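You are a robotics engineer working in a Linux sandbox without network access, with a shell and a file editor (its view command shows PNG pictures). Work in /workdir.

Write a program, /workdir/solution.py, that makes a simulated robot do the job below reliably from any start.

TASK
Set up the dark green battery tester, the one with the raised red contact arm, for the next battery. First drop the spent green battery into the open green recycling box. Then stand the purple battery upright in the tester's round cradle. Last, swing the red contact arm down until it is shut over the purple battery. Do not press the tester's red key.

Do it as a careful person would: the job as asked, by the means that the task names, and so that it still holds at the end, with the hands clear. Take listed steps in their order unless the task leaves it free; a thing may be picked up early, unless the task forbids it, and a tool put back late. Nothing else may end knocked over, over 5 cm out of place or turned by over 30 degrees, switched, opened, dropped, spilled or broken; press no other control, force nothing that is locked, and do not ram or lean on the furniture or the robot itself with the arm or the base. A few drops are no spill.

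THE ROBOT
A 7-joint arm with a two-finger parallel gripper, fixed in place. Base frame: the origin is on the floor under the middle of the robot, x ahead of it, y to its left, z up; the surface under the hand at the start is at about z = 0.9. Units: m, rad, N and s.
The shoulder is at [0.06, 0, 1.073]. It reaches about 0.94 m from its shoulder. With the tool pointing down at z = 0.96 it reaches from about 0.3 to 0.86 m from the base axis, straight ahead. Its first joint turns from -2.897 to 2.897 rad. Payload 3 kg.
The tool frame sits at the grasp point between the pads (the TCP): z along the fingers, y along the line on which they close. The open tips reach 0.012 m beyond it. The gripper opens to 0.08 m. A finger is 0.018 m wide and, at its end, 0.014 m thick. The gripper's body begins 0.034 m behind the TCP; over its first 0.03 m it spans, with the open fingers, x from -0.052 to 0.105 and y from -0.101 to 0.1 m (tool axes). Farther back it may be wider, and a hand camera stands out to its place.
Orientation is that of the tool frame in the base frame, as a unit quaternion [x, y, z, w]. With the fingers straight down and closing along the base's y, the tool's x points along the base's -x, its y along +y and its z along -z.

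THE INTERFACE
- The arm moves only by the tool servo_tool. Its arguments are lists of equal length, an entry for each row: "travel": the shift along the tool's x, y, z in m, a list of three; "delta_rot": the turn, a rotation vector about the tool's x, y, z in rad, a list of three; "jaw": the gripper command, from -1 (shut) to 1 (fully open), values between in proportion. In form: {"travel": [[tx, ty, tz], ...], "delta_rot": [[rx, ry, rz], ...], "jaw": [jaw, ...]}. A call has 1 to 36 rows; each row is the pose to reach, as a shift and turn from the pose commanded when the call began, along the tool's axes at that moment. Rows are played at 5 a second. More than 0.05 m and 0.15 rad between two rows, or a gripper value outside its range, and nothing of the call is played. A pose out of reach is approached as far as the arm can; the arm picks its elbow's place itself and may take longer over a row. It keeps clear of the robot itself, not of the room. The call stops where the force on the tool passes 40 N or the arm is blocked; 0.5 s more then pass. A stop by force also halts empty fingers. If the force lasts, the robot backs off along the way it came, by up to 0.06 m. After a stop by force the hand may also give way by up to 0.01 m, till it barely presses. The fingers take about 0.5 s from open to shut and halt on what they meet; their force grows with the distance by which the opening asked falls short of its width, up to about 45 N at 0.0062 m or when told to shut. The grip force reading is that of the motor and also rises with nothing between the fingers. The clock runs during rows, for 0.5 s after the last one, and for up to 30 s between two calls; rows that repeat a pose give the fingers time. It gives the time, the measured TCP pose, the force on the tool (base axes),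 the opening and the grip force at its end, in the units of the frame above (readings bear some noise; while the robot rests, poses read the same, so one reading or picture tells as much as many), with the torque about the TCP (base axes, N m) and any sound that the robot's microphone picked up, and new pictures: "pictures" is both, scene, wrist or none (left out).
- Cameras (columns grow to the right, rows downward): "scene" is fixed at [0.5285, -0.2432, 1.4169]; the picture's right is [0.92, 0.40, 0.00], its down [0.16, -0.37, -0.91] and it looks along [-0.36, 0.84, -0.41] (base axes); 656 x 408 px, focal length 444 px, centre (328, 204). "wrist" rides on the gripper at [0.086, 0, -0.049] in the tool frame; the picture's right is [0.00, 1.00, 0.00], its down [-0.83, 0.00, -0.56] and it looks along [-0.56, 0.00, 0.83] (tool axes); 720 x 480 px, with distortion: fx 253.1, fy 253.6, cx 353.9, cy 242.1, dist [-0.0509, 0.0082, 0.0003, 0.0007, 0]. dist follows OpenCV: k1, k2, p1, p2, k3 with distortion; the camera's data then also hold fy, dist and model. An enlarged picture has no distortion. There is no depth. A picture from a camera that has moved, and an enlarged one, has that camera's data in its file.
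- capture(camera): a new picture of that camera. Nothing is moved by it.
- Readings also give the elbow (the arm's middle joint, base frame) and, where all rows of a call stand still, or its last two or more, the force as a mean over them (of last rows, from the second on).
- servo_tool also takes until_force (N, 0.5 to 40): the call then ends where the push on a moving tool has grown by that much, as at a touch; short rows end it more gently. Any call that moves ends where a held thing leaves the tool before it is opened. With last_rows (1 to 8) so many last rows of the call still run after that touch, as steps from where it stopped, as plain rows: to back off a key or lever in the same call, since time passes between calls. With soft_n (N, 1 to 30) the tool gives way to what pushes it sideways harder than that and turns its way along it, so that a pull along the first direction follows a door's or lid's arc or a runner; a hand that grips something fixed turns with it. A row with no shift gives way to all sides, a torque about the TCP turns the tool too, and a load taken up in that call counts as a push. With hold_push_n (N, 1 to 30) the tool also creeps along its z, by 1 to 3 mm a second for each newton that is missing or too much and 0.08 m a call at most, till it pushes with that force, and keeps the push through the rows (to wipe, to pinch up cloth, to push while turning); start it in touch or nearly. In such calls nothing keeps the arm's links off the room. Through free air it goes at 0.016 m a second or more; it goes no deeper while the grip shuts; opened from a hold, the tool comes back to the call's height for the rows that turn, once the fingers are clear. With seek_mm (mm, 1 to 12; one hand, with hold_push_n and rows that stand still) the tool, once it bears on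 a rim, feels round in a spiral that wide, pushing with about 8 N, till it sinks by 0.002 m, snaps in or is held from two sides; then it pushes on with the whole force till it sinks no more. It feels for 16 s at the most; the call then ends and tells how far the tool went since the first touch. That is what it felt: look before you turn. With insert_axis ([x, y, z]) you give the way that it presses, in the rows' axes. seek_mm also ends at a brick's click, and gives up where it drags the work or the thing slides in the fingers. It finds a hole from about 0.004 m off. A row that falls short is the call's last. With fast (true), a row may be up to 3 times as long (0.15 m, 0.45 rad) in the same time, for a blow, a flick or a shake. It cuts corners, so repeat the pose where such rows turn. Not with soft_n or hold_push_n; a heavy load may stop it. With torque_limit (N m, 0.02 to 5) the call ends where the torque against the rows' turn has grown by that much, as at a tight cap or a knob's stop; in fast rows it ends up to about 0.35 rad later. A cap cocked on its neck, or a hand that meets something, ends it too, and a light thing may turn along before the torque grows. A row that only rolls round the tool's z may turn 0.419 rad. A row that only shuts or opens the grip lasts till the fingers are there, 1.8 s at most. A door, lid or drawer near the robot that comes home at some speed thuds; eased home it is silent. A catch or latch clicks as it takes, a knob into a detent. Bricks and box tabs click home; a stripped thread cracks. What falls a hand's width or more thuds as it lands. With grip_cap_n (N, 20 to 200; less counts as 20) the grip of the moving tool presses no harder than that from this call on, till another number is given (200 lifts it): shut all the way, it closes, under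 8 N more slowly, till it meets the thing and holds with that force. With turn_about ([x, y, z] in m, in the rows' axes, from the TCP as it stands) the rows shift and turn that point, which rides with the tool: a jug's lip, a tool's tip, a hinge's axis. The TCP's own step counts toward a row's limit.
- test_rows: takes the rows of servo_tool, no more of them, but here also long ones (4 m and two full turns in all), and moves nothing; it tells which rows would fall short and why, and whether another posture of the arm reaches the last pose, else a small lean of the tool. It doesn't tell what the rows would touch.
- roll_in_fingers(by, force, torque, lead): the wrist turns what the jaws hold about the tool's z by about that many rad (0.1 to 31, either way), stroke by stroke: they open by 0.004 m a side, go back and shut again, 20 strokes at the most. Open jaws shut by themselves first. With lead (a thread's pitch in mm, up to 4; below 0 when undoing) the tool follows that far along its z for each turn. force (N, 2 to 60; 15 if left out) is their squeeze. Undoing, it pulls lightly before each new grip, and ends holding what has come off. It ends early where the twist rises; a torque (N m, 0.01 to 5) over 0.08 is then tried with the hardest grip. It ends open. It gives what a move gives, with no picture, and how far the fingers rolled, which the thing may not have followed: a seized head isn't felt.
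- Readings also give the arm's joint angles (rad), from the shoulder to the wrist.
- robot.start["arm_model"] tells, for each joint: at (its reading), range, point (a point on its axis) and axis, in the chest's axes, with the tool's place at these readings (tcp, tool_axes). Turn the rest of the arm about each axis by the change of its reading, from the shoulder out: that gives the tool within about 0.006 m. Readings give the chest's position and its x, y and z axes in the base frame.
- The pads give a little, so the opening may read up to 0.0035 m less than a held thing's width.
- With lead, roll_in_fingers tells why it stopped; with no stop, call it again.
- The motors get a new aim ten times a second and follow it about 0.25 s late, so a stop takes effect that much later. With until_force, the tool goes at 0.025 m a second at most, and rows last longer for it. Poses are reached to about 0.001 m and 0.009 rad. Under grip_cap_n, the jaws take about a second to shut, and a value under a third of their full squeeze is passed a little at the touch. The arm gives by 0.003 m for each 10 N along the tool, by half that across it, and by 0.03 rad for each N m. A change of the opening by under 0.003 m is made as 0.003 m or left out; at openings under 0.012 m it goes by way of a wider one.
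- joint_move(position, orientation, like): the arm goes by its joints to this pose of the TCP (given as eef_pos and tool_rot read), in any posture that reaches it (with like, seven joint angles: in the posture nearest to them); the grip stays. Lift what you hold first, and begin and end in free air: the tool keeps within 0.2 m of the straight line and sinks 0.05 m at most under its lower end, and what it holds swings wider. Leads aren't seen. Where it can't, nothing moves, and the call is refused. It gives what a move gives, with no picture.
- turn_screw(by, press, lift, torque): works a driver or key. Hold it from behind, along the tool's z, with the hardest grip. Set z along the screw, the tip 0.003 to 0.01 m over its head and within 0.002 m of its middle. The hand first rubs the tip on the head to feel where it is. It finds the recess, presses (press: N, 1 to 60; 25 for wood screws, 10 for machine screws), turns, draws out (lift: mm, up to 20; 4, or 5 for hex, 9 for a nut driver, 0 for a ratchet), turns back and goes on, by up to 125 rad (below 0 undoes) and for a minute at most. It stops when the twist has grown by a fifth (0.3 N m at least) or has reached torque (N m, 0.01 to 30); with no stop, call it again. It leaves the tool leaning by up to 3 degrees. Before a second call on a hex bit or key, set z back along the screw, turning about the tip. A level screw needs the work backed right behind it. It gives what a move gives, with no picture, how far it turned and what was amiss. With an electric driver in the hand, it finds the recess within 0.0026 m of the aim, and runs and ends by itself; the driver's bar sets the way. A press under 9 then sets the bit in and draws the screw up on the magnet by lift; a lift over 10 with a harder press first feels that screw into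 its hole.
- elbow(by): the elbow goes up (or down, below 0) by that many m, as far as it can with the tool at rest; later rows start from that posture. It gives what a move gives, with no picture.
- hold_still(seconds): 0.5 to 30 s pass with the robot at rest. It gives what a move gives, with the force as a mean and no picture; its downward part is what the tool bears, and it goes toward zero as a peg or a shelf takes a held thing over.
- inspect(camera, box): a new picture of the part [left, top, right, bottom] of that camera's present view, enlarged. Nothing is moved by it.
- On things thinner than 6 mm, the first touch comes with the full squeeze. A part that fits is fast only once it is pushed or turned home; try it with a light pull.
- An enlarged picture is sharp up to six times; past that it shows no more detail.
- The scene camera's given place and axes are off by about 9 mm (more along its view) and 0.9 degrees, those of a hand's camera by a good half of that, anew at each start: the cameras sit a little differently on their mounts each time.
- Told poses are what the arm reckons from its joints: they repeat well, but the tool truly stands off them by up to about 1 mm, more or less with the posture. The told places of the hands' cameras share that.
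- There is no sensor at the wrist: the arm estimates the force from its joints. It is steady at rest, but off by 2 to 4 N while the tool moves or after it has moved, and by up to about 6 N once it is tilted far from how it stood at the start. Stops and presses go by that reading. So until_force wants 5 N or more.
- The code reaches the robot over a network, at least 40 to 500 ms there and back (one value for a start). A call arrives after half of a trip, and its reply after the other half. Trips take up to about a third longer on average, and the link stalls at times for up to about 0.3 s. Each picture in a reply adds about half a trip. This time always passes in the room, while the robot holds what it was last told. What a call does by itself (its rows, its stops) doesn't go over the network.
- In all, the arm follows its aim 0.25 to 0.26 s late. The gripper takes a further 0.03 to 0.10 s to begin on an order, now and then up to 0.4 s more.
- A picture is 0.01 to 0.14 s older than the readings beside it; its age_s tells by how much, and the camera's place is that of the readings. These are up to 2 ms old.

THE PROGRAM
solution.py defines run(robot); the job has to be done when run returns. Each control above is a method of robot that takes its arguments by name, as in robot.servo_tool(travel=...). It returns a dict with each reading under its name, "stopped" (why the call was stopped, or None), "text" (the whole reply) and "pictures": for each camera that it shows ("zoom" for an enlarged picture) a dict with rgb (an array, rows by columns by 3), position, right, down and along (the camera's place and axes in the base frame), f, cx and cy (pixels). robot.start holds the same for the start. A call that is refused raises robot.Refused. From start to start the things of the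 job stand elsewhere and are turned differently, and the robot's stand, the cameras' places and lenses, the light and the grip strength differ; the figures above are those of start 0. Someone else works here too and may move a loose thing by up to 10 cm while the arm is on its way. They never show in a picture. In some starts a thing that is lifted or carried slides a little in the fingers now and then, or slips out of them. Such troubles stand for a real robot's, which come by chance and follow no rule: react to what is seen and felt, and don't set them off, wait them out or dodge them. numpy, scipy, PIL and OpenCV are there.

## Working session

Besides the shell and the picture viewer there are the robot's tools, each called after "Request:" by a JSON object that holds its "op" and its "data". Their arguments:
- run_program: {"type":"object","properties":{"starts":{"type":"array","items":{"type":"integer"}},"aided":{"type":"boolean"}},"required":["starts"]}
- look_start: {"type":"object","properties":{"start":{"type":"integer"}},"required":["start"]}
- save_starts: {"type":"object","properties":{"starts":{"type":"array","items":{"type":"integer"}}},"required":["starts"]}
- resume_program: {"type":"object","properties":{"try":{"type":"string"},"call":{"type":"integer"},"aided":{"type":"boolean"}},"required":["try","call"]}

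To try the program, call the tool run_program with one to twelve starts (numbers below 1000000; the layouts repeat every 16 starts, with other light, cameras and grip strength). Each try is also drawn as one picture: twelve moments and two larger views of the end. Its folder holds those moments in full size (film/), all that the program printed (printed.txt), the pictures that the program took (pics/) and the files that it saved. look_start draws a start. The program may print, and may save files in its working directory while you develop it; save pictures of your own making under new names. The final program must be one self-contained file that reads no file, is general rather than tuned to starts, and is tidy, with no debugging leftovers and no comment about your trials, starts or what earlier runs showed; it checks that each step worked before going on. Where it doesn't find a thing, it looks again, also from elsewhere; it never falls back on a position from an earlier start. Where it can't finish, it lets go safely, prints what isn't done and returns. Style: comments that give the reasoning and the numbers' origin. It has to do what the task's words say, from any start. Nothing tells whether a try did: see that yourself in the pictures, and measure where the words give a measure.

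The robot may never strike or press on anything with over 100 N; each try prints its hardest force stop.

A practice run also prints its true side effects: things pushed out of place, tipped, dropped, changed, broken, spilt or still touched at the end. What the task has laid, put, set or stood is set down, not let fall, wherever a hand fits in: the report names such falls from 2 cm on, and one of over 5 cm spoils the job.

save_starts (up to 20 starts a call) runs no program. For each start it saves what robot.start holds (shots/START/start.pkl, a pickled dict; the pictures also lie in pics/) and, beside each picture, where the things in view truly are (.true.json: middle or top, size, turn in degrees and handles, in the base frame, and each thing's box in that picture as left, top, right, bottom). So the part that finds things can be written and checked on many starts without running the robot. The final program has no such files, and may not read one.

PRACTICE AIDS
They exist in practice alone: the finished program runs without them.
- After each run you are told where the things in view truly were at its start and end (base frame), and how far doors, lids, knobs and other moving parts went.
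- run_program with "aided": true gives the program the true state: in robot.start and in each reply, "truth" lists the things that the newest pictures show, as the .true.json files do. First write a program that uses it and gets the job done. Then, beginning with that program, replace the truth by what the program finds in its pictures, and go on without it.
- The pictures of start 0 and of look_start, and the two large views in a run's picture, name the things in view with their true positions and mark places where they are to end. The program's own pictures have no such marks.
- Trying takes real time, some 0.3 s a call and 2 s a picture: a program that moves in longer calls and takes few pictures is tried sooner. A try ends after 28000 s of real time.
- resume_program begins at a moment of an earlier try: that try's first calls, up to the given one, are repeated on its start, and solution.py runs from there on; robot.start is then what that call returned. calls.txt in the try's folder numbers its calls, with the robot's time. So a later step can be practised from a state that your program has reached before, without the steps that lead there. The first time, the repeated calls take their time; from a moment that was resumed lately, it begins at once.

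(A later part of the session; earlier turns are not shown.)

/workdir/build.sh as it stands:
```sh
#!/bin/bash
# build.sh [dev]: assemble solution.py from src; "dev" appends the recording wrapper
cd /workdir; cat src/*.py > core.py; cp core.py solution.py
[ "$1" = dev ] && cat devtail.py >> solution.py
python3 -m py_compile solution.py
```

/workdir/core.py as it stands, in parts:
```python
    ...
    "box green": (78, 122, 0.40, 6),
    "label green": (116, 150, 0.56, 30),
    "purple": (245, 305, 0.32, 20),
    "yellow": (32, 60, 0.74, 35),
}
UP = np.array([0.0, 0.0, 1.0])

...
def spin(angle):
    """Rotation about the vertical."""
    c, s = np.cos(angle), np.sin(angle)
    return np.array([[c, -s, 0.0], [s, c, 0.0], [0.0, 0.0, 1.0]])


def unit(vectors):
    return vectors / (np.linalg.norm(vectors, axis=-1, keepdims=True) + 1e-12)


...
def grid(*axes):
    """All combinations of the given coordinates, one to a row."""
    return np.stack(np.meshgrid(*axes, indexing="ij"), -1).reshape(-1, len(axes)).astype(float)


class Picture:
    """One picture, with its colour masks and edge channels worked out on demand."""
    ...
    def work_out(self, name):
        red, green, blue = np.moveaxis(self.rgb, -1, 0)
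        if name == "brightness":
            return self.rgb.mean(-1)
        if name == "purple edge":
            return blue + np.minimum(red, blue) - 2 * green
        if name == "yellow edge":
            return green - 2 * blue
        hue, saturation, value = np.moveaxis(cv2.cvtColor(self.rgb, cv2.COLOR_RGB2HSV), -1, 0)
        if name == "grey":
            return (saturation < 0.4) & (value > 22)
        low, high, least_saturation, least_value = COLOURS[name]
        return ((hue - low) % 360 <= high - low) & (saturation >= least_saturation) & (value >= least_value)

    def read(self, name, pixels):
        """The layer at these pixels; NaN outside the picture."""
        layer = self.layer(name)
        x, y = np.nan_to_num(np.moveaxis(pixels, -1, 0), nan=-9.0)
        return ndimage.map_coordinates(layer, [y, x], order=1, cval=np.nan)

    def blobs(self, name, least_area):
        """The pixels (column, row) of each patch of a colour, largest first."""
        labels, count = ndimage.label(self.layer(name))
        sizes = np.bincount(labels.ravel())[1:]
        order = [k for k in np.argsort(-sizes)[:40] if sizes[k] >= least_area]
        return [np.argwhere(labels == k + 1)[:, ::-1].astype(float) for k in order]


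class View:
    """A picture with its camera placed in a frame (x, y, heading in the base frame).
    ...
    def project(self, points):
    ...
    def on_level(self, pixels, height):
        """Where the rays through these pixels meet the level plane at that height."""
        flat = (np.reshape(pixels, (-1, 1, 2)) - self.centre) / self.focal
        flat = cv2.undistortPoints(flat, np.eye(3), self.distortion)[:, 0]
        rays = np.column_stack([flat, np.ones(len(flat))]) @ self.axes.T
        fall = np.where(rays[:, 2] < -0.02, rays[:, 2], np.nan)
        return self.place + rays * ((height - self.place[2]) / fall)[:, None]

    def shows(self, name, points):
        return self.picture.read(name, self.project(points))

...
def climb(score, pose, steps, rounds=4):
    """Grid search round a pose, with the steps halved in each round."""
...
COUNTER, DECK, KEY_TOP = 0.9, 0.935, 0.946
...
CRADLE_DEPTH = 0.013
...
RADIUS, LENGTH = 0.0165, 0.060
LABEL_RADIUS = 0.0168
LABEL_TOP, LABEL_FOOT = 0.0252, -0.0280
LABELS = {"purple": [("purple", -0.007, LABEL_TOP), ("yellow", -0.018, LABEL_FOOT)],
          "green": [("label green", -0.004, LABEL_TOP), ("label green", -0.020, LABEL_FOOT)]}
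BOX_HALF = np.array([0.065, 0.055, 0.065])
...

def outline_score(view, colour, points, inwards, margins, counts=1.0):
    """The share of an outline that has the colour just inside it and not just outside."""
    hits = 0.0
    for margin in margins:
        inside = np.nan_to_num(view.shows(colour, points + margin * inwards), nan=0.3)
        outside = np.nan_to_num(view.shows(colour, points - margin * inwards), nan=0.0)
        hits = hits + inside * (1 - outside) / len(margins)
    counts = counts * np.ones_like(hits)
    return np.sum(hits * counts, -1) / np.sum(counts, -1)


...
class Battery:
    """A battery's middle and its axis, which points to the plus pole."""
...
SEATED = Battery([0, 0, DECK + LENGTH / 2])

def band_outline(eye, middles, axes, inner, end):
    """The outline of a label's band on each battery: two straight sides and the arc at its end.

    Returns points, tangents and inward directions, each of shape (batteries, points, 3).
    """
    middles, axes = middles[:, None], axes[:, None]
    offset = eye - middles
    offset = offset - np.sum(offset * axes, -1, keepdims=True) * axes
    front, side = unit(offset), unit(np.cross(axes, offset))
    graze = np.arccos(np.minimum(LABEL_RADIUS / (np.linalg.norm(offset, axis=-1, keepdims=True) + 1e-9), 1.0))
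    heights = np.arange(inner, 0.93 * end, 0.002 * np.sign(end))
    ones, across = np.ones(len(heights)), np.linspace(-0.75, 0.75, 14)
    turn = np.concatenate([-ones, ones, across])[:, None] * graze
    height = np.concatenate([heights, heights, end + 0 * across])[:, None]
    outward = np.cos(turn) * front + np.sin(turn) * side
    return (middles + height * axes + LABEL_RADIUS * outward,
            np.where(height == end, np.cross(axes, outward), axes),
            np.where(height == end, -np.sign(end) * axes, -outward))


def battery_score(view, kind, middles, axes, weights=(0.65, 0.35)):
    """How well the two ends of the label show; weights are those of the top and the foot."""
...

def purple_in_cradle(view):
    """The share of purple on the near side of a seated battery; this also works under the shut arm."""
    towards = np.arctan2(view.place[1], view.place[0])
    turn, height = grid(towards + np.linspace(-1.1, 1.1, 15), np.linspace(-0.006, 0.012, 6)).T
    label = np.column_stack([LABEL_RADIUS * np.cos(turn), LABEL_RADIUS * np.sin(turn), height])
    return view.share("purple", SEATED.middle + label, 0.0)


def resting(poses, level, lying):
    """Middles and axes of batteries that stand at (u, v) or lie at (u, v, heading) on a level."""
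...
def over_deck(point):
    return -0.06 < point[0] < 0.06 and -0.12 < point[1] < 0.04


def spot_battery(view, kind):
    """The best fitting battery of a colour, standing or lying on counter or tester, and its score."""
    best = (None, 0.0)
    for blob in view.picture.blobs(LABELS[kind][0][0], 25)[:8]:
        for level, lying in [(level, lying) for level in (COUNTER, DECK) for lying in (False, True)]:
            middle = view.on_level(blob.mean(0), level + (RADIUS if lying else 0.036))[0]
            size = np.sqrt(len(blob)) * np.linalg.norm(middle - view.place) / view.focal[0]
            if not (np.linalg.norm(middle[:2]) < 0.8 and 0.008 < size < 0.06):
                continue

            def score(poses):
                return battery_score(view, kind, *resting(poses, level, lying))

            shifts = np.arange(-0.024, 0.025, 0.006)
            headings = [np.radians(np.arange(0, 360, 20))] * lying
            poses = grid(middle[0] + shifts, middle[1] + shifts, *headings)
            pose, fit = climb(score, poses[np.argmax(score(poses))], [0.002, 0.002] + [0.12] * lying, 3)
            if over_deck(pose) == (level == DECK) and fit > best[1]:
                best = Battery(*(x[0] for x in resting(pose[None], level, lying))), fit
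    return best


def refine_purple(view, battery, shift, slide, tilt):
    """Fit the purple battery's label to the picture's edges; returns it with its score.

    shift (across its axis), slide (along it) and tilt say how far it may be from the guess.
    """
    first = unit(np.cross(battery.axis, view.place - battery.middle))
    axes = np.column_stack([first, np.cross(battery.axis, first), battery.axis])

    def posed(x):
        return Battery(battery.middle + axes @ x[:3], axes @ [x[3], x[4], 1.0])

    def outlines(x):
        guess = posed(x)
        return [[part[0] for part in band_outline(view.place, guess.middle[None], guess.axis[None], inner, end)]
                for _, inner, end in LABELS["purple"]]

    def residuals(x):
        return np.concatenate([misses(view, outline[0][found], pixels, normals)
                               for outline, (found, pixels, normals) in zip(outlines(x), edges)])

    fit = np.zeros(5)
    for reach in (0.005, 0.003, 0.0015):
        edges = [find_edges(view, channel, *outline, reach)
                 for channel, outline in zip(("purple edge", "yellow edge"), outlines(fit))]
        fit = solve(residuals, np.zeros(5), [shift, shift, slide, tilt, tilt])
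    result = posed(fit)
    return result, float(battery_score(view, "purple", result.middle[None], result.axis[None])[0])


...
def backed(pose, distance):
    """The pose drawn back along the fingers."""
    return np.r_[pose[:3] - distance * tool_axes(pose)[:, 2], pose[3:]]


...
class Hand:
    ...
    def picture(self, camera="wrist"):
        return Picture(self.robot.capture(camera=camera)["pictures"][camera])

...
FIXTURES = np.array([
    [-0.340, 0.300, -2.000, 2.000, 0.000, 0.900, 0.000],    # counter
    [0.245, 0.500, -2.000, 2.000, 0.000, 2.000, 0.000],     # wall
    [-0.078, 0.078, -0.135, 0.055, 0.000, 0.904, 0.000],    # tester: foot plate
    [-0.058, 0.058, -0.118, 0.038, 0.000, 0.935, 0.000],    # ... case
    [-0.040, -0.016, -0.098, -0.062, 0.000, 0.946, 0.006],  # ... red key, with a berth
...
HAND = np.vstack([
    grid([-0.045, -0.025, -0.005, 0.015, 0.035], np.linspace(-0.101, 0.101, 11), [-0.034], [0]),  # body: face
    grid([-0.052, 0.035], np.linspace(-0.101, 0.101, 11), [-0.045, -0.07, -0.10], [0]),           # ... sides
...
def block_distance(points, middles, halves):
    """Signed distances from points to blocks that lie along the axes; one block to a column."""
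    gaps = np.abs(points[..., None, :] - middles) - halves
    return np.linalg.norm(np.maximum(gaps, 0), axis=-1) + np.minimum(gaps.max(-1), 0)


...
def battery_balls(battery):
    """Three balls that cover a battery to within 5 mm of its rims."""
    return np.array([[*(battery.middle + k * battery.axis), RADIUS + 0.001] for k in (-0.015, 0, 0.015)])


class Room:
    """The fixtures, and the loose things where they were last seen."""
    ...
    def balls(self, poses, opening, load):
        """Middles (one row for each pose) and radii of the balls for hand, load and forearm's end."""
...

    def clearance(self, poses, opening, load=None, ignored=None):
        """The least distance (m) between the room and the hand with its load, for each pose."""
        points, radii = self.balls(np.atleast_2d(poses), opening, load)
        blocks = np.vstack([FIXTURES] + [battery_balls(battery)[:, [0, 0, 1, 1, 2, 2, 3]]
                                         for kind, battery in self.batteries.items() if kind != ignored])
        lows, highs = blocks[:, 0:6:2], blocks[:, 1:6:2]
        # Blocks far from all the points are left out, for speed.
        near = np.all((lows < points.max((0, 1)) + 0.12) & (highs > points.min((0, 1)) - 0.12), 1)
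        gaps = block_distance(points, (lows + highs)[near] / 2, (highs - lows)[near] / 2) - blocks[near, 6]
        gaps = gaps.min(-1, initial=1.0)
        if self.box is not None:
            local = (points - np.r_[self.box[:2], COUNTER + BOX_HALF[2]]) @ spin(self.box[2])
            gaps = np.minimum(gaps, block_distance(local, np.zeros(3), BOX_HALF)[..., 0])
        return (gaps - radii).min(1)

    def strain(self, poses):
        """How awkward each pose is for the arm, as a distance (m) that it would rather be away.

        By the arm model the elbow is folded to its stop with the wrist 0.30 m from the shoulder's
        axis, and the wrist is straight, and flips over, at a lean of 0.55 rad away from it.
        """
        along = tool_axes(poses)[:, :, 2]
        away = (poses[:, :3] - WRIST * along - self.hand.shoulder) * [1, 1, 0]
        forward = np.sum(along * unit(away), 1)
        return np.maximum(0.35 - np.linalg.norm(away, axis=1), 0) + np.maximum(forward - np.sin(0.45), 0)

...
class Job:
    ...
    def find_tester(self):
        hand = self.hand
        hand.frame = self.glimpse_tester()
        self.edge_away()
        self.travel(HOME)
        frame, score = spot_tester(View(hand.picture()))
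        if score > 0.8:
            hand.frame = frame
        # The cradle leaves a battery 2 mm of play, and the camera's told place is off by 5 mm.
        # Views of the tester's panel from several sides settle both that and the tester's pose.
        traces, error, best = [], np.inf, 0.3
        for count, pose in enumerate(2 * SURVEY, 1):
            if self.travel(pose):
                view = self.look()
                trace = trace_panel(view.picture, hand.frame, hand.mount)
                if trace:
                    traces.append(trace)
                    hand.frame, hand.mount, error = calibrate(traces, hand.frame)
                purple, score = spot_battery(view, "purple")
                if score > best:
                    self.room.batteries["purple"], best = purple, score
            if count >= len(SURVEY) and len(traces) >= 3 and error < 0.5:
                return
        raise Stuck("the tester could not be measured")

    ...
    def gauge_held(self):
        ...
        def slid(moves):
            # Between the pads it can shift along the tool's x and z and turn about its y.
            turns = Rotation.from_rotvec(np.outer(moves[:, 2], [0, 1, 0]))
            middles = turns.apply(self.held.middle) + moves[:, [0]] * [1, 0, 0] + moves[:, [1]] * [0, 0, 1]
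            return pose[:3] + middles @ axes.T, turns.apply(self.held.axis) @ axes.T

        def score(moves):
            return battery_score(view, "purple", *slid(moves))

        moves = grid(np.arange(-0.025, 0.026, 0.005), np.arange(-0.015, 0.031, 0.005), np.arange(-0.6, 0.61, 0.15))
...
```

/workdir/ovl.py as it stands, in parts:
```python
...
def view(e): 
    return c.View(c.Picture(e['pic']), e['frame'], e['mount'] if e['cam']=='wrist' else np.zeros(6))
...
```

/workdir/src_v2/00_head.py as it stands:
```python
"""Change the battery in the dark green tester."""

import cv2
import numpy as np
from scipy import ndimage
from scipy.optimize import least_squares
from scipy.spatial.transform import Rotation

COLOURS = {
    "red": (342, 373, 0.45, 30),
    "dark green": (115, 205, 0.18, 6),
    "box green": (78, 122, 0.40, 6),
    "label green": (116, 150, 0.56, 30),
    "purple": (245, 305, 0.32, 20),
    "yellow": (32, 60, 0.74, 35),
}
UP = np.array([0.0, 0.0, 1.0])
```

Request:
{"op": "run_program", "data": {"starts": [154], "aided": true}}

```text
start 154: the program ran to its end; ended at 88 s after 53 calls; force stops 0; side effects: none; picture: runs/017_start154/film.png
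truly, at the start (base frame, m): battery middle [0.16, 0.618, 0.965], turned -90.0 degrees; battery recycling box middle [0.157, 0.77, 0.965], turned -2.0 degrees; battery middle [0.418, 0.326, 0.93], turned 58.0 degrees; battery cradle top [0.16, 0.618, 0.935], turned 0.0 degrees; battery tester contact arm middle [0.16, 0.674, 1.052], turned to 105.0 degrees (shut 0.0, open 105.0); soap press lever middle [-0.08, 0.54, 1.217], turned to -0.0 degrees (shut 0.0, open 55.0); soap press ram middle [-0.08, 0.578, 1.051], slid to 0.0 (shut 0.0, open 0.037); soap press punch middle [-0.08, 0.578, 1.001], slid to -0.0 (shut 0.0, open 0.01); duster middle [-0.117, 0.809, 1.309], its own corners [[-0.225, 0.802, 1.238], [-0.016, 0.799, 1.242], [-0.016, 0.817, 1.24], [-0.223, 0.82, 1.242]], 13% lying open; engraver head middle [-0.35, 0.639, 1.067], slid to 0.1 (shut -0.05, open 0.105); engraver start key middle [-0.34, 0.518, 0.977], slid to -0.0 (shut 0.0, open 0.003); engraver guard middle [-0.45, 0.605, 1.071], turned to -0.0 degrees (shut 0.0, open 95.0); soap bar middle [-0.033, 0.378, 0.913], turned 0.0 degrees; duster middle [-0.378, 0.809, 1.309], its own corners [[-0.484, 0.801, 1.233], [-0.28, 0.799, 1.247], [-0.279, 0.818, 1.237], [-0.485, 0.812, 1.249]], 13% lying open
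truly, at the end (base frame, m): battery middle [0.16, 0.618, 0.965], turned -90.0 degrees; battery recycling box middle [0.157, 0.77, 0.965], turned -2.0 degrees; battery middle [0.418, 0.326, 0.93], turned 58.0 degrees; battery cradle top [0.16, 0.618, 0.935], turned 0.0 degrees; battery tester contact arm middle [0.16, 0.674, 1.052], turned to 105.0 degrees (shut 0.0, open 105.0); battery test key middle [0.24, 0.59, 0.942], slid to -0.0 (shut 0.0, open 0.003); light bulb middle [0.42, 0.518, 0.956], turned -90.0 degrees; soap press lever middle [-0.08, 0.54, 1.217], turned to -0.0 degrees (shut 0.0, open 55.0); soap bar middle [0.077, 0.378, 0.913], turned 0.0 degrees; light bulb middle [0.5, 0.518, 0.956], turned -90.0 degrees; soap press ram middle [-0.08, 0.578, 1.051], slid to 0.0 (shut 0.0, open 0.037); soap press punch middle [-0.08, 0.578, 1.001], slid to -0.0 (shut 0.0, open 0.01); soap bar middle [-0.033, 0.378, 0.913], turned 0.0 degrees; light bulb middle [0.58, 0.518, 0.956], turned -90.0 degrees; bulb test key middle [0.545, 0.633, 0.957], slid to -0.0 (shut 0.0, open 0.003)
truly, parts that move: battery tester contact arm turns from 0 (shut) to 105 (open) degrees: 105 at the start, 105 to 105 on the way, 105 at the end; soap press lever turns from 0 (shut) to 55 (open) degrees: -0 at the start, -0 to -0 on the way, -0 at the end; soap press ram slides from 0 (shut) to 37 (open) mm: 0 at the start, 0 to 0 on the way, 0 at the end; soap press punch slides from 0 (shut) to 10 (open) mm: -0 at the start, -0 to -0 on the way, -0 at the end; engraver head slides from -50 (shut) to 105 (open) mm: 100 at the start, 100 to 100 on the way, 100 at the end; engraver start key slides from 0 (shut) to 3 (open) mm: -0 at the start, -0 to -0 on the way, -0 at the end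; engraver guard turns from 0 (shut) to 95 (open) degrees: -0 at the start, -0 to -0 on the way, -0 at the end; battery test key slides from 0 (shut) to 3 (open) mm: -0 at the start, -0 to -0 on the way, -0 at the end
[-1.068, -0.182, 2.251, 1.763, 0.148, 1.265, -1.117] clock: 51.1
eef_pos: [0.2501, 0.5675, 1.1306]
tool_rot: [0.906, -0.423, -0.001, -0.002]
wrist_force: [1.2, 1.2, 0.5]
ft_torque: [-0.16, 0.2, 0.16]
width: 0.0799
grip_force: 0.1
joint angles: [1.208, 0.117, 0.044, 1.766, -0.003, 1.253, -1.016]
elbow: [0.0992, 0.1119, 1.3772]
chest position: [-0.0001, 0.0001, 1.0729]
chest axes: [[1.0, 0.0, 0.0], [0.0, 1.0, 0.0], [0.0, 0.0, 1.0]]
-1.0 [-0.17      -0.04       0.955     -2.0943951 -1.       ]
touch [-0.16987635 -0.0396564   0.9189     -2.0981494  -0.99438153] stopped in row 11: the force on the tool changed by as much as was asked; the commanded pose now lies on the row's line, as far along as the tool got [0.918, 0.159, 0.056, 2.421, 1.182, 1.117, 0.634] [-0.14, 0.1, 0.19] [0.8, 0.6, 0.0]
-1.2 [-0.17       -0.04        0.955      -1.83259571 -1.2       ]
touch [-0.17007219 -0.04045743  0.9318     -1.83544339 -1.19623872] stopped in row 8: the force on the tool changed by as much as was asked; the commanded pose now lies on the row's line, as far along as the tool got [0.85, 0.314, 0.051, 2.231, 1.026, 1.464, 0.553] [-0.25, -0.08, 0.29] [0.3, 1.9, 2.1]
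-1.35 [-0.17       -0.04        0.955      -2.35619449 -1.35      ]
touch [-0.17057426 -0.04006003  0.941      -2.34911157 -1.35301341] stopped in row 6: the force on the tool changed by as much as was asked; the commanded pose now lies on the row's line, as far along as the tool got [0.803, 0.168, 0.072, 2.519, 1.545, 1.326, 0.469] [-0.1, 0.02, 0.3] [1.9, 2.0, -0.5]
```

```bash
cd /workdir && python3 - <<'E'
import pickle,cv2,numpy as np
from core import *
L=pickle.load(open('runs/017_start154/log.pkl','rb'))
ims=[]
for e in L[-3:]:
    v=View(Picture(e['pic']),e['frame']); c=v.project(backed(e['pose'],.06)[:3]).astype(int)
    im=e['pic']['rgb'][...,::-1]; im=cv2.copyMakeBorder(im,100,100,100,100,0)[c[1]:c[1]+200,c[0]:c[0]+200]
    ims.append(cv2.resize(im,(600,600),interpolation=cv2.INTER_CUBIC))
import os
fs=sorted(os.listdir('runs/017_start154/film'))
ims2=[cv2.resize(cv2.imread('runs/017_start154/film/'+f),(600,375)) for f in (fs[7],fs[8],fs[10])]
cv2.imwrite('v/a.png',np.vstack([np.hstack(ims),np.hstack(ims2)]))
E
```

```text
(no output)
```

View /workdir/v/a.png

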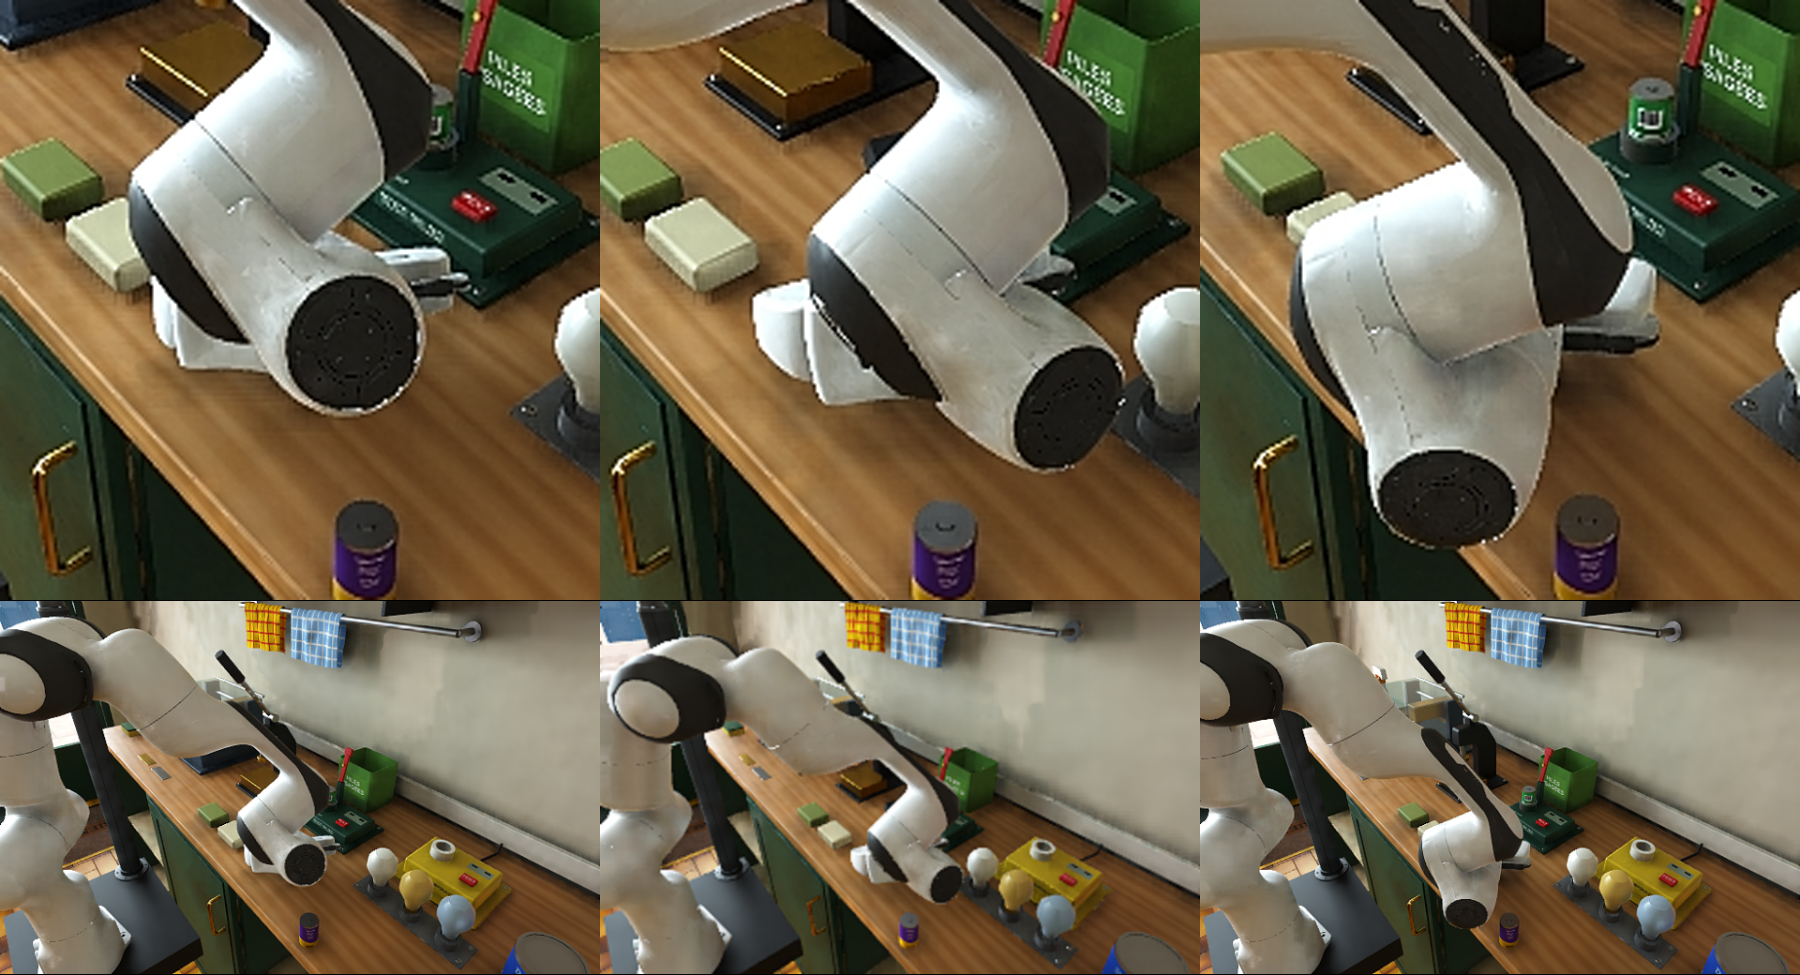

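```bash
cd /workdir && cat > t_band.py <<'E'
import pickle,numpy as np,cv2
from core import *
def heights(eye,d,m,a,R):
    o=eye-m; oa=o@a; da=d@a; op=o-oa*a; A=1-da**2; B=d@op; C=op@op-R*R
    with np.errstate(invalid='ignore'): t=(-B-np.sqrt(B*B-A*C))/A
    return np.where(t>0,oa+t*da,np.nan)
def prof(run,k,m):
    L=pickle.load(open(f'runs/{run}/log.pkl','rb')); e=L[k]; v=View(Picture(e['pic']),e['frame'],e['mount'])
    tow=np.arctan2(*(v.place-m)[[1,0]]); hs=np.arange(-.033,.033,.001)
    g=grid(hs,tow+np.linspace(-.9,.9,30)); P=m+np.c_[LABEL_RADIUS*np.cos(g[:,1]),LABEL_RADIUS*np.sin(g[:,1]),g[:,0]]
    r,gr,b=np.moveaxis(v.picture.rgb,-1,0); v.picture.layers['lg']=(np.maximum(r,b)+4<.5*gr).astype(np.float32)
    for n in ('lg','purple','yellow','grey'):
        x=v.shows(n,P).reshape(len(hs),-1).mean(1)
        if x.max()>.3: print('%7s'%n,''.join(str(min(9,int(10*a))) for a in x))
print('       ',''.join('|' if k%10==0 else ' ' for k in range(-33,33)))
prof('016_start154',9,np.array([-.1697,-.0796,.93])); prof('016_start154',8,np.array([-.1697,-.0796,.93])); prof('016_start154',10,np.array([-.1697,-.0796,.93]))
prof('016_start154',7,np.array([0,0,.965]))
import re
for run in ('016_start9','016_start122','016_start298'):
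    L=pickle.load(open(f'runs/{run}/log.pkl','rb'))
    for k,e in enumerate(L):
        if abs(e['pose'][2]-.9907)<.003 and not e['held']:
            t=[t for t in e['truth'] if t['name']=='battery'][-1]; prof(run,k,spin(-e['frame'][2])@(t['centre']-np.r_[e['frame'][:2],0]))
E
python3 t_band.py
```

```text
           |         |         |         |         |         |         |  
     lg 000000289999840000000000000005999655555555555555443478899810000000
   grey 000000000000006999999999779951000034444344444443345211000004699999
     lg 000000179999840000000000000003898655555555555555533477899830000000
   grey 000000000000006999999999799962000034444444444444445111000003699999
     lg 000000056776200000000000000003556223212412322241252249884000000000
   grey 000000000000007831871496159500000023333333333333333000000079999999
     lg 000000000000000000000000000017999655555555555555433578999910000000
   grey 999999999999999999999999799940000144444444444444445110000004599999
 purple 000000000000000000000003699999999963333323333333333599999990000000
 yellow 000003799999999999999630000000000000000000000000000000000000000000
   grey 000000000000000000000000000000000046666776667766666600000019999999
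 purple 000000000000000000000013699999999943333333333333333799999980000000
 yellow 000001489999999999998620000000000000000000000000000000000000000000
   grey 000000000000000000000000000000000056667766666666666400000029899999
 purple 000000000000000000000125999999999999899999888889999778899920000000
 yellow 000379999998999999987510000000000000000000000000000000000000000000
   grey 000000000000000000000000000000001000110000112110000221000044599999
 purple 000000000000000000000124999999999888889999988888999777899960000000
 yellow 000159999889999999988630000000000000000000000000000000000000000000
   grey 000000000000000000000000000000000000110000011111000121000015499999
 purple 000000000000000000000014699999999999999999998889999887899995000000
 yellow 000047899999999999998740000000000000000000000000000000000000000000
   grey 000000000000000000000100000000000000000000001111000121110001569999
 purple 000000000000000000000013799999999999999999998889999878999995000000
 yellow 000057999999999999998740000000000000000000000000000000000000000000
   grey 000000000000000000000100000000000100000000001111000122010002579999
```

```bash
cd /workdir && python3 - <<'E'
import re
p='src/00_head.py'; s=open(p).read()
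s=s.replace('''    "label green": (116, 150, 0.56, 30),\n''','')
s=s.replace('''    "yellow": (32, 60, 0.74, 35),\n''','''    "yellow": (32, 60, 0.74, 35),\n    "wood": (18, 42, 0.42, 12),\n''')
open(p,'w').write(s)
p='src/10_camera.py'; s=open(p).read()
s=s.replace('''        hue, saturation, value = np.moveaxis''','''        if name == "label green":
            # In the shade its hue is the box's, but it stays the purer green.
            return np.maximum(red, blue) + 5 < 0.52 * green
        hue, saturation, value = np.moveaxis''')
open(p,'w').write(s)
p='src/30_things.py'; s=open(p).read()
s=s.replace('''LABELS = {"purple": [("purple", -0.007, LABEL_TOP), ("yellow", -0.018, LABEL_FOOT)],
          "green": [("label green", -0.004, LABEL_TOP), ("label green", -0.020, LABEL_FOOT)]}''',
'''LABELS = {"purple": [("purple", -0.011, LABEL_TOP), ("yellow", LABEL_FOOT, -0.011)],
          "green": [("label green", -0.003, LABEL_TOP), ("label green", LABEL_FOOT, -0.020)]}''')
a=s.index('def band_outline'); b=s.index('def purple_in_cradle')
s=s[:a]+'''def side_heights(eye, rays, middles, axes):
    """How far along each battery's axis (rows) each ray (columns) meets its side; NaN for a miss."""
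    offsets = eye - middles
    heights = np.sum(offsets * axes, 1, keepdims=True)
    radial, slopes = offsets - heights * axes, axes @ rays.T
    a, b, c = 1 - slopes ** 2, radial @ rays.T, np.sum(radial ** 2, 1, keepdims=True) - LABEL_RADIUS ** 2
    with np.errstate(invalid="ignore", divide="ignore"):
        reach = (-b - np.sqrt(b * b - a * c)) / a
        return np.where(reach > 0, heights + reach * slopes, np.nan)


def label_judge(view, kind, middle, radius=0.042, spacing=0.002, hidden=0.0):
    """A function that tells how well batteries near a point would match the picture there, 0 to 1.

    It is the overlap of the label's bands with their colours. So much of the foot is hidden.
    """
    sight = unit(middle - view.place)
    across = unit(np.cross(sight, view.axes[:, 1]))
    spots = grid(*[np.arange(-radius, radius, spacing)] * 2)
    points = middle + spots[np.linalg.norm(spots, axis=1) < radius] @ [across, np.cross(sight, across)]
    rays = unit(points - view.place)
    shown = {name: np.nan_to_num(view.shows(name, points)) for name in ["wood"] + [band[0] for band in LABELS[kind]]}
    # Print, glare or a finger may cover the label, so only the bare counter counts in full against it.
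    weights = 0.3 + 0.7 * shown["wood"]

    def judge(middles, axes):
        heights = side_heights(view.place, rays, middles, axes)
        main, hits, faults = shown[LABELS[kind][0][0]], 0.0, 0.0
        for colour, low, high in LABELS[kind]:
            band = (heights > max(low, hidden - LENGTH / 2)) & (heights < high)
            hits, faults = hits + band @ shown[colour], faults + band @ ((1 - shown[colour]) * weights)
        strays = ~(np.abs(heights) < LENGTH / 2) @ main
        return hits / (hits + faults + strays + 1)

    return judge


def seated_score(view, kind):
    """How well a battery shows in the cradle.

    It counts for nothing unless it fits clearly worse higher up, as if standing on the cradle's rim.
    """
    middles = SEATED.middle + np.outer([0, 0.007, CRADLE_DEPTH], UP)
    scores = label_judge(view, kind, SEATED.middle, hidden=CRADLE_DEPTH)(middles, np.tile(UP, (3, 1)))
    return float(scores[0]) if scores[0] > scores[1:].max() + 0.03 else 0.0


'''+s[b:]
a=s.index('def spot_battery'); b=s.index('def refine_purple')
s=s[:a]+'''def spot_battery(view, kind, in_sight):
    """The best fitting battery of a colour, standing or lying on counter or tester, and its score.

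    in_sight(eye, point) rules out patches on other things, which would have to be behind or in them.
    """
    best = (None, 0.0)
    for blob in view.picture.blobs(LABELS[kind][0][0], 25):
        for level, lying in [(level, lying) for level in (COUNTER, DECK) for lying in (False, True)]:
            seed = view.on_level(blob.mean(0), level + (RADIUS if lying else 0.038))[0]
            size = np.sqrt(len(blob)) * np.linalg.norm(seed - view.place) / view.focal[0]
            if not (np.linalg.norm(seed[:2]) < 0.8 and 0.010 < size < 0.06 and in_sight(view.place, seed)):
                continue
            shifts = np.arange(-0.024, 0.025, 0.006)
            poses = grid(seed[0] + shifts, seed[1] + shifts, *[np.radians(np.arange(0, 360, 20))] * lying)
            middles, axes = resting(poses, level, lying)
            k = np.argmax(label_judge(view, kind, seed, 0.055, 0.004)(middles, axes))
            judge = label_judge(view, kind, middles[k])
            pose, fit = climb(lambda p: judge(*resting(p, level, lying)), poses[k], [0.002, 0.002] + [0.12] * lying, 3)
            battery = Battery(*(x[0] for x in resting(pose[None], level, lying)))
            if fit > best[1] and over_deck(pose) == (level == DECK) and in_sight(view.place, battery.middle):
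                best = battery, fit
    return best


def band_outline(eye, battery, inner, end):
    """The outline of a label's band: two straight sides and the arc at its end.

    Returns points, tangents and inward directions.
    """
    axis = battery.axis
    offset = eye - battery.middle
    offset = offset - (offset @ axis) * axis
    front, side = unit(offset), unit(np.cross(axis, offset))
    graze = np.arccos(min(LABEL_RADIUS / (np.linalg.norm(offset) + 1e-9), 1.0))
    heights = np.arange(inner, 0.93 * end, 0.002 * np.sign(end))
    ones, across = np.ones(len(heights)), np.linspace(-0.75, 0.75, 14)
    turn = np.concatenate([-ones, ones, across])[:, None] * graze
    height = np.concatenate([heights, heights, end + 0 * across])[:, None]
    outward = np.cos(turn) * front + np.sin(turn) * side
    return (battery.middle + height * axis + LABEL_RADIUS * outward,
            np.where(height == end, np.cross(axis, outward), axis),
            np.where(height == end, -np.sign(end) * axis, -outward))


'''+s[b:]
s=s.replace('''        guess = posed(x)
        return [[part[0] for part in band_outline(view.place, guess.middle[None], guess.axis[None], inner, end)]
                for _, inner, end in LABELS["purple"]]
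''','''        return [band_outline(view.place, posed(x), *band) for band in ((-0.007, LABEL_TOP), (-0.018, LABEL_FOOT))]
''')
s=s.replace('''float(battery_score(view, "purple", result.middle[None], result.axis[None])[0])''','''float(label_judge(view, "purple", result.middle)(result.middle[None], result.axis[None])[0])''')
s=s.replace('''def outline_score(view, colour, points, inwards, margins, counts=1.0):''','''def outline_score(view, colour, points, inwards, margins, counts):''').replace("    counts = counts * np.ones_like(hits)\n","")
open(p,'w').write(s)

p='src/50_room.py'; s=open(p).read()
a=s.index('    def clearance'); b=s.index('    def strain')
s=s[:a]+'''    def distance(self, points, batteries=()):
        """From each point to the nearest fixture, the box or one of the batteries; below 0 inside."""
        blocks = np.vstack([FIXTURES] + [battery_balls(battery)[:, [0, 0, 1, 1, 2, 2, 3]] for battery in batteries])
        lows, highs = blocks[:, 0:6:2], blocks[:, 1:6:2]
        # Blocks far from all the points are left out, for speed.
        cloud = points.reshape(-1, 3)
        near = np.all((lows < cloud.max(0) + 0.12) & (highs > cloud.min(0) - 0.12), 1)
        gaps = block_distance(points, (lows + highs)[near] / 2, (highs - lows)[near] / 2) - blocks[near, 6]
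        gaps = gaps.min(-1, initial=1.0)
        if self.box is not None:
            local = (points - np.r_[self.box[:2], COUNTER + BOX_HALF[2]]) @ spin(self.box[2])
            gaps = np.minimum(gaps, block_distance(local, np.zeros(3), BOX_HALF)[..., 0])
        return gaps

    def in_sight(self, eye, point):
        """Whether a point over the counter can be seen; the blocks are rounded outwards, hence the slack."""
        return point[0] > FIXTURES[0, 0] and self.distance(np.linspace(point, eye, 60)).min() > -0.008

    def clearance(self, poses, opening, load=None, ignored=None):
        """The least distance (m) between the room and the hand with its load, for each pose."""
        points, radii = self.balls(np.atleast_2d(poses), opening, load)
        batteries = [battery for kind, battery in self.batteries.items() if kind != ignored]
        return (self.distance(points, batteries) - radii).min(1)

'''+s[b:]
s=s.replace("grid([-0.045, -0.025, -0.005, 0.015, 0.035], np.linspace(-0.101, 0.101, 11), [-0.034], [0]),  # body: face","grid([-0.028, -0.009, 0.009, 0.028], np.linspace(-0.101, 0.101, 11), [-0.034], [0]),          # body: face")
open(p,'w').write(s)
p='src/60_job.py'; s=open(p).read()
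s=s.replace('spot_battery(view, "purple")','spot_battery(view, "purple", self.room.in_sight)').replace('spot_battery(view, kind)','spot_battery(view, kind, self.room.in_sight)')
s=s.replace('''        def score(moves):
            return battery_score(view, "purple", *slid(moves))
''','''        judge = label_judge(view, "purple", pose[:3] + axes @ self.held.middle, 0.06)

        def score(moves):
            return judge(*slid(moves))
''')
open(p,'w').write(s)
E
./build.sh dev
cat > t_bat.py <<'E'
import pickle,glob,numpy as np,sys,time,types
from core import *
from multiprocessing import Pool
def one(f):
    L=pickle.load(open(f,'rb')); out=[]
    if not L: return out
    fr,mt=L[-1]['frame'],L[-1]['mount']; room=Room(None)
    tb=lambda p: spin(-fr[2])@(np.array(p)-[*fr[:2],0])
    for k,e in enumerate(L):
        if e['cam']!='wrist' or not e.get('truth') or e['held']: continue
        v=View(Picture(e['pic']),fr,mt)
        for t in e['truth']:
            if 'box' in t['name']: room.box=np.r_[tb(t['centre'])[:2],np.radians(t['yaw'])-fr[2]]
        bs=[(tb(t['centre']),t['tilt']) for t in e['truth'] if t['name']=='battery']
        for kind in ('green','purple'):
            t=time.time(); s=seated_score(v,kind); b,sc=spot_battery(v,kind,room.in_sight); t=time.time()-t
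            err,tilt=min([(np.linalg.norm(m-b.middle),tl) for m,tl in bs],default=(9,0)) if b else (9,0)
            seated=any(np.linalg.norm(m-SEATED.middle)<.005 for m,_ in bs)
            out.append((f[5:-8],k,kind,s,seated,sc,err,tilt,b and b.middle,b and b.tilt,t,b and np.linalg.norm(b.middle-v.place)))
    return out
if __name__=='__main__':
    fs=sum([sorted(glob.glob(f'runs/{a}*/log.pkl')) for a in sys.argv[1:]],[])
    R=sum(Pool(2).map(one,fs,1),[]); pickle.dump(R,open('bat.pkl','wb'))
    print(len(R),'time max %.1f mean %.2f'%(max(r[10] for r in R),np.mean([r[10] for r in R])))
    for kind in ('green','purple'):
        X=[r for r in R if r[2]==kind]; bins=np.arange(0,1.01,.1)
        print(kind,'bins of .1')
        print(' seated score, a battery in cradle',np.histogram([r[3] for r in X if r[4]],bins)[0],' none',np.histogram([r[3] for r in X if not r[4]],bins)[0])
        X=[r for r in X if r[3]<.45]
        for lo,hi in ((0,.003),(.003,.006),(.006,.012),(.012,.04),(.04,8)): print(' err',lo,hi,np.histogram([r[5] for r in X if lo<=r[6]<hi],bins)[0])
        for r in X:
            if r[6]>.006 and r[5]>.45: print('  ',r[0],r[1],'%.2f err %.3f tilt %s got %s %.1f d %.2f'%(r[5],r[6],r[7],np.round(r[8],3),r[9],r[11]))
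E
time python3 t_bat.py 016 013 010
```

```text
786 time max 0.6 mean 0.10
green bins of .1
 seated score, a battery in cradle [32  0  0  7  8 18 22 45 44  0]  none [217   0   0   0   0   0   0   0   0   0]
 err 0 0.003 [0 0 0 0 0 1 7 3 4 0]
 err 0.003 0.006 [0 0 0 1 0 0 0 0 0 0]
 err 0.006 0.012 [0 0 0 1 0 0 0 0 0 0]
 err 0.012 0.04 [0 0 0 4 0 0 0 0 0 0]
 err 0.04 8 [ 0  9 19 42  4  4  1  0  0  0]
   016_start4 0 0.51 err 0.213 tilt 0 got [-0.209 -0.52   0.916] 1.6 d 0.57
   013_start0 12 0.70 err 0.197 tilt 0 got [-0.216 -0.494  0.916] 1.6 d 0.25
   013_start13 9 0.60 err 0.457 tilt 0 got [-0.212 -0.518  0.916] 1.6 d 0.52
   013_start4 0 0.51 err 0.214 tilt 0 got [-0.213 -0.52   0.916] 1.6 d 0.57
   010_start3 12 0.48 err 0.472 tilt 0 got [-0.227 -0.501  0.916] 1.6 d 0.54
   010_start3 13 0.46 err 0.482 tilt 0 got [-0.229 -0.499  0.916] 1.6 d 0.54
   010_start4 0 0.50 err 0.212 tilt 0 got [-0.219 -0.519  0.916] 1.6 d 0.57
purple bins of .1
 seated score, a battery in cradle [146   0   0   0   0   0   5   9   9   7]  none [217   0   0   0   0   0   0   0   0   0]
 err 0 0.003 [ 0  0  0  0  1  1 12  8 79 92]
 err 0.003 0.006 [ 0  0  0  0  0  0  0  3 11  4]
 err 0.006 0.012 [0 1 0 0 0 0 0 1 0 0]
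 err 0.012 0.04 [0 3 0 0 0 0 0 0 0 0]
 err 0.04 8 [0 0 0 0 0 0 0 0 0 0]
   016_start42 17 0.72 err 0.010 tilt 90 got [-0.161 -0.083  0.916] 1.6 d 0.16
real	0m42.414s
user	1m20.187s
sys	0m3.705s
```

```bash
cd /workdir && python3 - <<'E'
p='src/30_things.py'; s=open(p).read()
a=s.index('    def judge(middles, axes):'); b=s.index('    return judge')
s=s[:a]+'''    # All of the label's main colour round here has to be accounted for.
    main = LABELS[kind][0][0]

    def judge(middles, axes):
        heights = side_heights(view.place, rays, middles, axes)
        hits, faults = 0.0, shown[main].sum()
        for colour, low, high in LABELS[kind]:
            band = (heights > max(low, hidden - LENGTH / 2)) & (heights < high)
            hits = hits + band @ shown[colour]
            faults = faults + band @ ((1 - shown[colour]) * weights - shown[colour] * (colour == main))
        return hits / (hits + faults + 1)

'''+s[b:]
s=s.replace('''    weights = 0.3 + 0.7 * shown["wood"]

    # All''','''    weights = 0.3 + 0.7 * shown["wood"]
    # All''')
open(p,'w').write(s)
E
./build.sh dev; python3 t_bat.py 016 013 010; python3 - <<'E'
import pickle,numpy as np
R=pickle.load(open('/workdir/bat.pkl','rb'))
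print([(r[0][4:],r[1],round(r[3],2)) for r in R if r[2]=='green' and r[4] and r[3]<.55 and r[1]>=4 and r[1]<9])
print([(r[0][4:],r[1],round(r[5],2),round(r[11],2)) for r in R if r[2]=='green' and not r[4] and r[6]<.012])
E
```

```text
786 time max 0.5 mean 0.10
green bins of .1
 seated score, a battery in cradle [32  0  0  7  8 18 26 59 26  0]  none [217   0   0   0   0   0   0   0   0   0]
 err 0 0.003 [0 0 0 0 0 1 7 3 4 0]
 err 0.003 0.006 [0 0 0 1 0 0 0 0 0 0]
 err 0.006 0.012 [0 0 0 0 0 0 0 0 0 0]
 err 0.012 0.04 [0 0 0 5 0 0 0 0 0 0]
 err 0.04 8 [ 0  9 20 33 13  3  1  0  0  0]
   016_start154 36 0.48 err 0.260 tilt 0 got [-0.221 -0.509  0.916] 1.6 d 0.56
   016_start9 20 0.46 err 0.166 tilt 0 got [-0.206 -0.518  0.916] 1.6 d 0.56
   013_start0 12 0.63 err 0.198 tilt 0 got [-0.215 -0.495  0.916] 1.6 d 0.25
   013_start9 11 0.55 err 0.142 tilt 0 got [-0.257 -0.514  0.916] 1.6 d 0.18
   013_start9 34 0.52 err 0.148 tilt 0 got [-0.264 -0.52   0.916] 1.6 d 0.18
   013_start9 37 0.51 err 0.148 tilt 0 got [-0.262 -0.52   0.916] 1.6 d 0.18
   010_start3 12 0.45 err 0.464 tilt 0 got [-0.229 -0.493  0.916] 1.6 d 0.53
purple bins of .1
 seated score, a battery in cradle [146   0   0   0   0   5   9  10   6   0]  none [217   0   0   0   0   0   0   0   0   0]
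 err 0 0.003 [ 0  0  0  0  1  1 12 14 92 70]
 err 0.003 0.006 [ 0  0  0  0  0  0  1 12  4  3]
 err 0.006 0.012 [0 1 0 0 0 1 1 0 0 0]
 err 0.012 0.04 [0 3 0 0 0 0 0 0 0 0]
 err 0.04 8 [0 0 0 0 0 0 0 0 0 0]
   016_start42 17 0.67 err 0.010 tilt 90 got [-0.161 -0.083  0.916] 1.6 d 0.16
   016_start42 31 0.56 err 0.011 tilt 90 got [-0.16  -0.075  0.916] 1.6 d 0.16
[]
[('start154', 8, 0.81, np.float64(0.15)), ('start154', 9, 0.81, np.float64(0.14)), ('start154', 10, 0.63, np.float64(0.14)), ('start154', 11, 0.58, np.float64(0.18)), ('start154', 13, 0.67, np.float64(0.28)), ('start154', 16, 0.65, np.float64(0.27)), ('start154', 17, 0.75, np.float64(0.35)), ('start154', 22, 0.66, np.float64(0.28)), ('start154', 25, 0.67, np.float64(0.27)), ('start154', 26, 0.75, np.float64(0.35)), ('start154', 31, 0.67, np.float64(0.28)), ('start154', 34, 0.67, np.float64(0.27)), ('start154', 35, 0.75, np.float64(0.35)), ('start0', 7, 0.81, np.float64(0.15)), ('start0', 8, 0.81, np.float64(0.13))]
```

```bash
cd /workdir && cat > ovb.py <<'E'
import pickle,sys,cv2,numpy as np
from core import *
# ovb.py run:idx:kind[:u,v,z,ax,ay,az] ... : crop round the found battery with its bands drawn
ims=[]
for a in sys.argv[1:]:
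    p=a.split(':'); L=pickle.load(open(f'runs/{p[0]}/log.pkl','rb')); e=L[int(p[1])]
    v=View(Picture(e['pic']),L[-1]['frame'],L[-1]['mount']); room=Room(None); room.box=e['box']
    s=seated_score(v,p[2]); b=SEATED
    if len(p)>3: x=np.array(p[3].split(','),float); b=Battery(x[:3],x[3:])
    elif s<.3: b,s=spot_battery(v,p[2],room.in_sight)
    im=e['pic']['rgb'][...,::-1].copy(); Z=3
    if b is not None:
        c=v.project(b.middle); M=np.array([[Z,0,225-Z*c[0]],[0,Z,225-Z*c[1]]]); im=cv2.warpAffine(im,M,(450,450),flags=cv2.INTER_CUBIC)
        e1=unit(np.cross(b.axis,[.3,.2,.9])); e2=np.cross(b.axis,e1); t=np.linspace(0,6.28,50)[:,None]
        for _,lo,hi in LABELS[p[2]]:
            for h in (lo,hi):
                for q in v.project(b.middle+h*b.axis+LABEL_RADIUS*(np.cos(t)*e1+np.sin(t)*e2)): cv2.circle(im,tuple(np.round(M@[*q,1]).astype(int).tolist()),1,(255,255,0),-1)
    else: im=cv2.resize(im,(450,450))
    cv2.putText(im,'%s:%s %.2f'%(p[0],p[1],s),(3,14),0,.5,(0,255,255)); ims.append(im)
while len(ims)%4: ims.append(ims[0]*0)
cv2.imwrite('v/a.png',np.vstack([np.hstack(ims[k:k+4]) for k in range(0,len(ims),4)]))
E
python3 - <<'E'
import pickle,numpy as np
R=pickle.load(open('/workdir/bat.pkl','rb'))
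print([(r[0],r[1],round(r[3],2)) for r in R if r[2]=='purple' and r[4] and .3<r[3]<.66])
E
python3 ovb.py 013_start0:12:green 013_start9:11:green 016_start42:17:purple 016_start42:31:purple $(python3 -c "
import pickle
R=pickle.load(open('/workdir/bat.pkl','rb'))
print(*['%s:%d:purple'%(r[0],r[1]) for r in R if r[2]=='purple' and r[4] and .3<r[3]<.6][:4])")
```

```text
[('016_start9', 29, 0.55), ('013_start4', 43, 0.63), ('013_start7', 17, 0.54), ('010_start1', 16, 0.56), ('010_start3', 20, 0.6), ('010_start3', 21, 0.62), ('010_start3', 22, 0.6), ('010_start6', 15, 0.64), ('010_start6', 16, 0.64), ('010_start6', 17, 0.64)]
```

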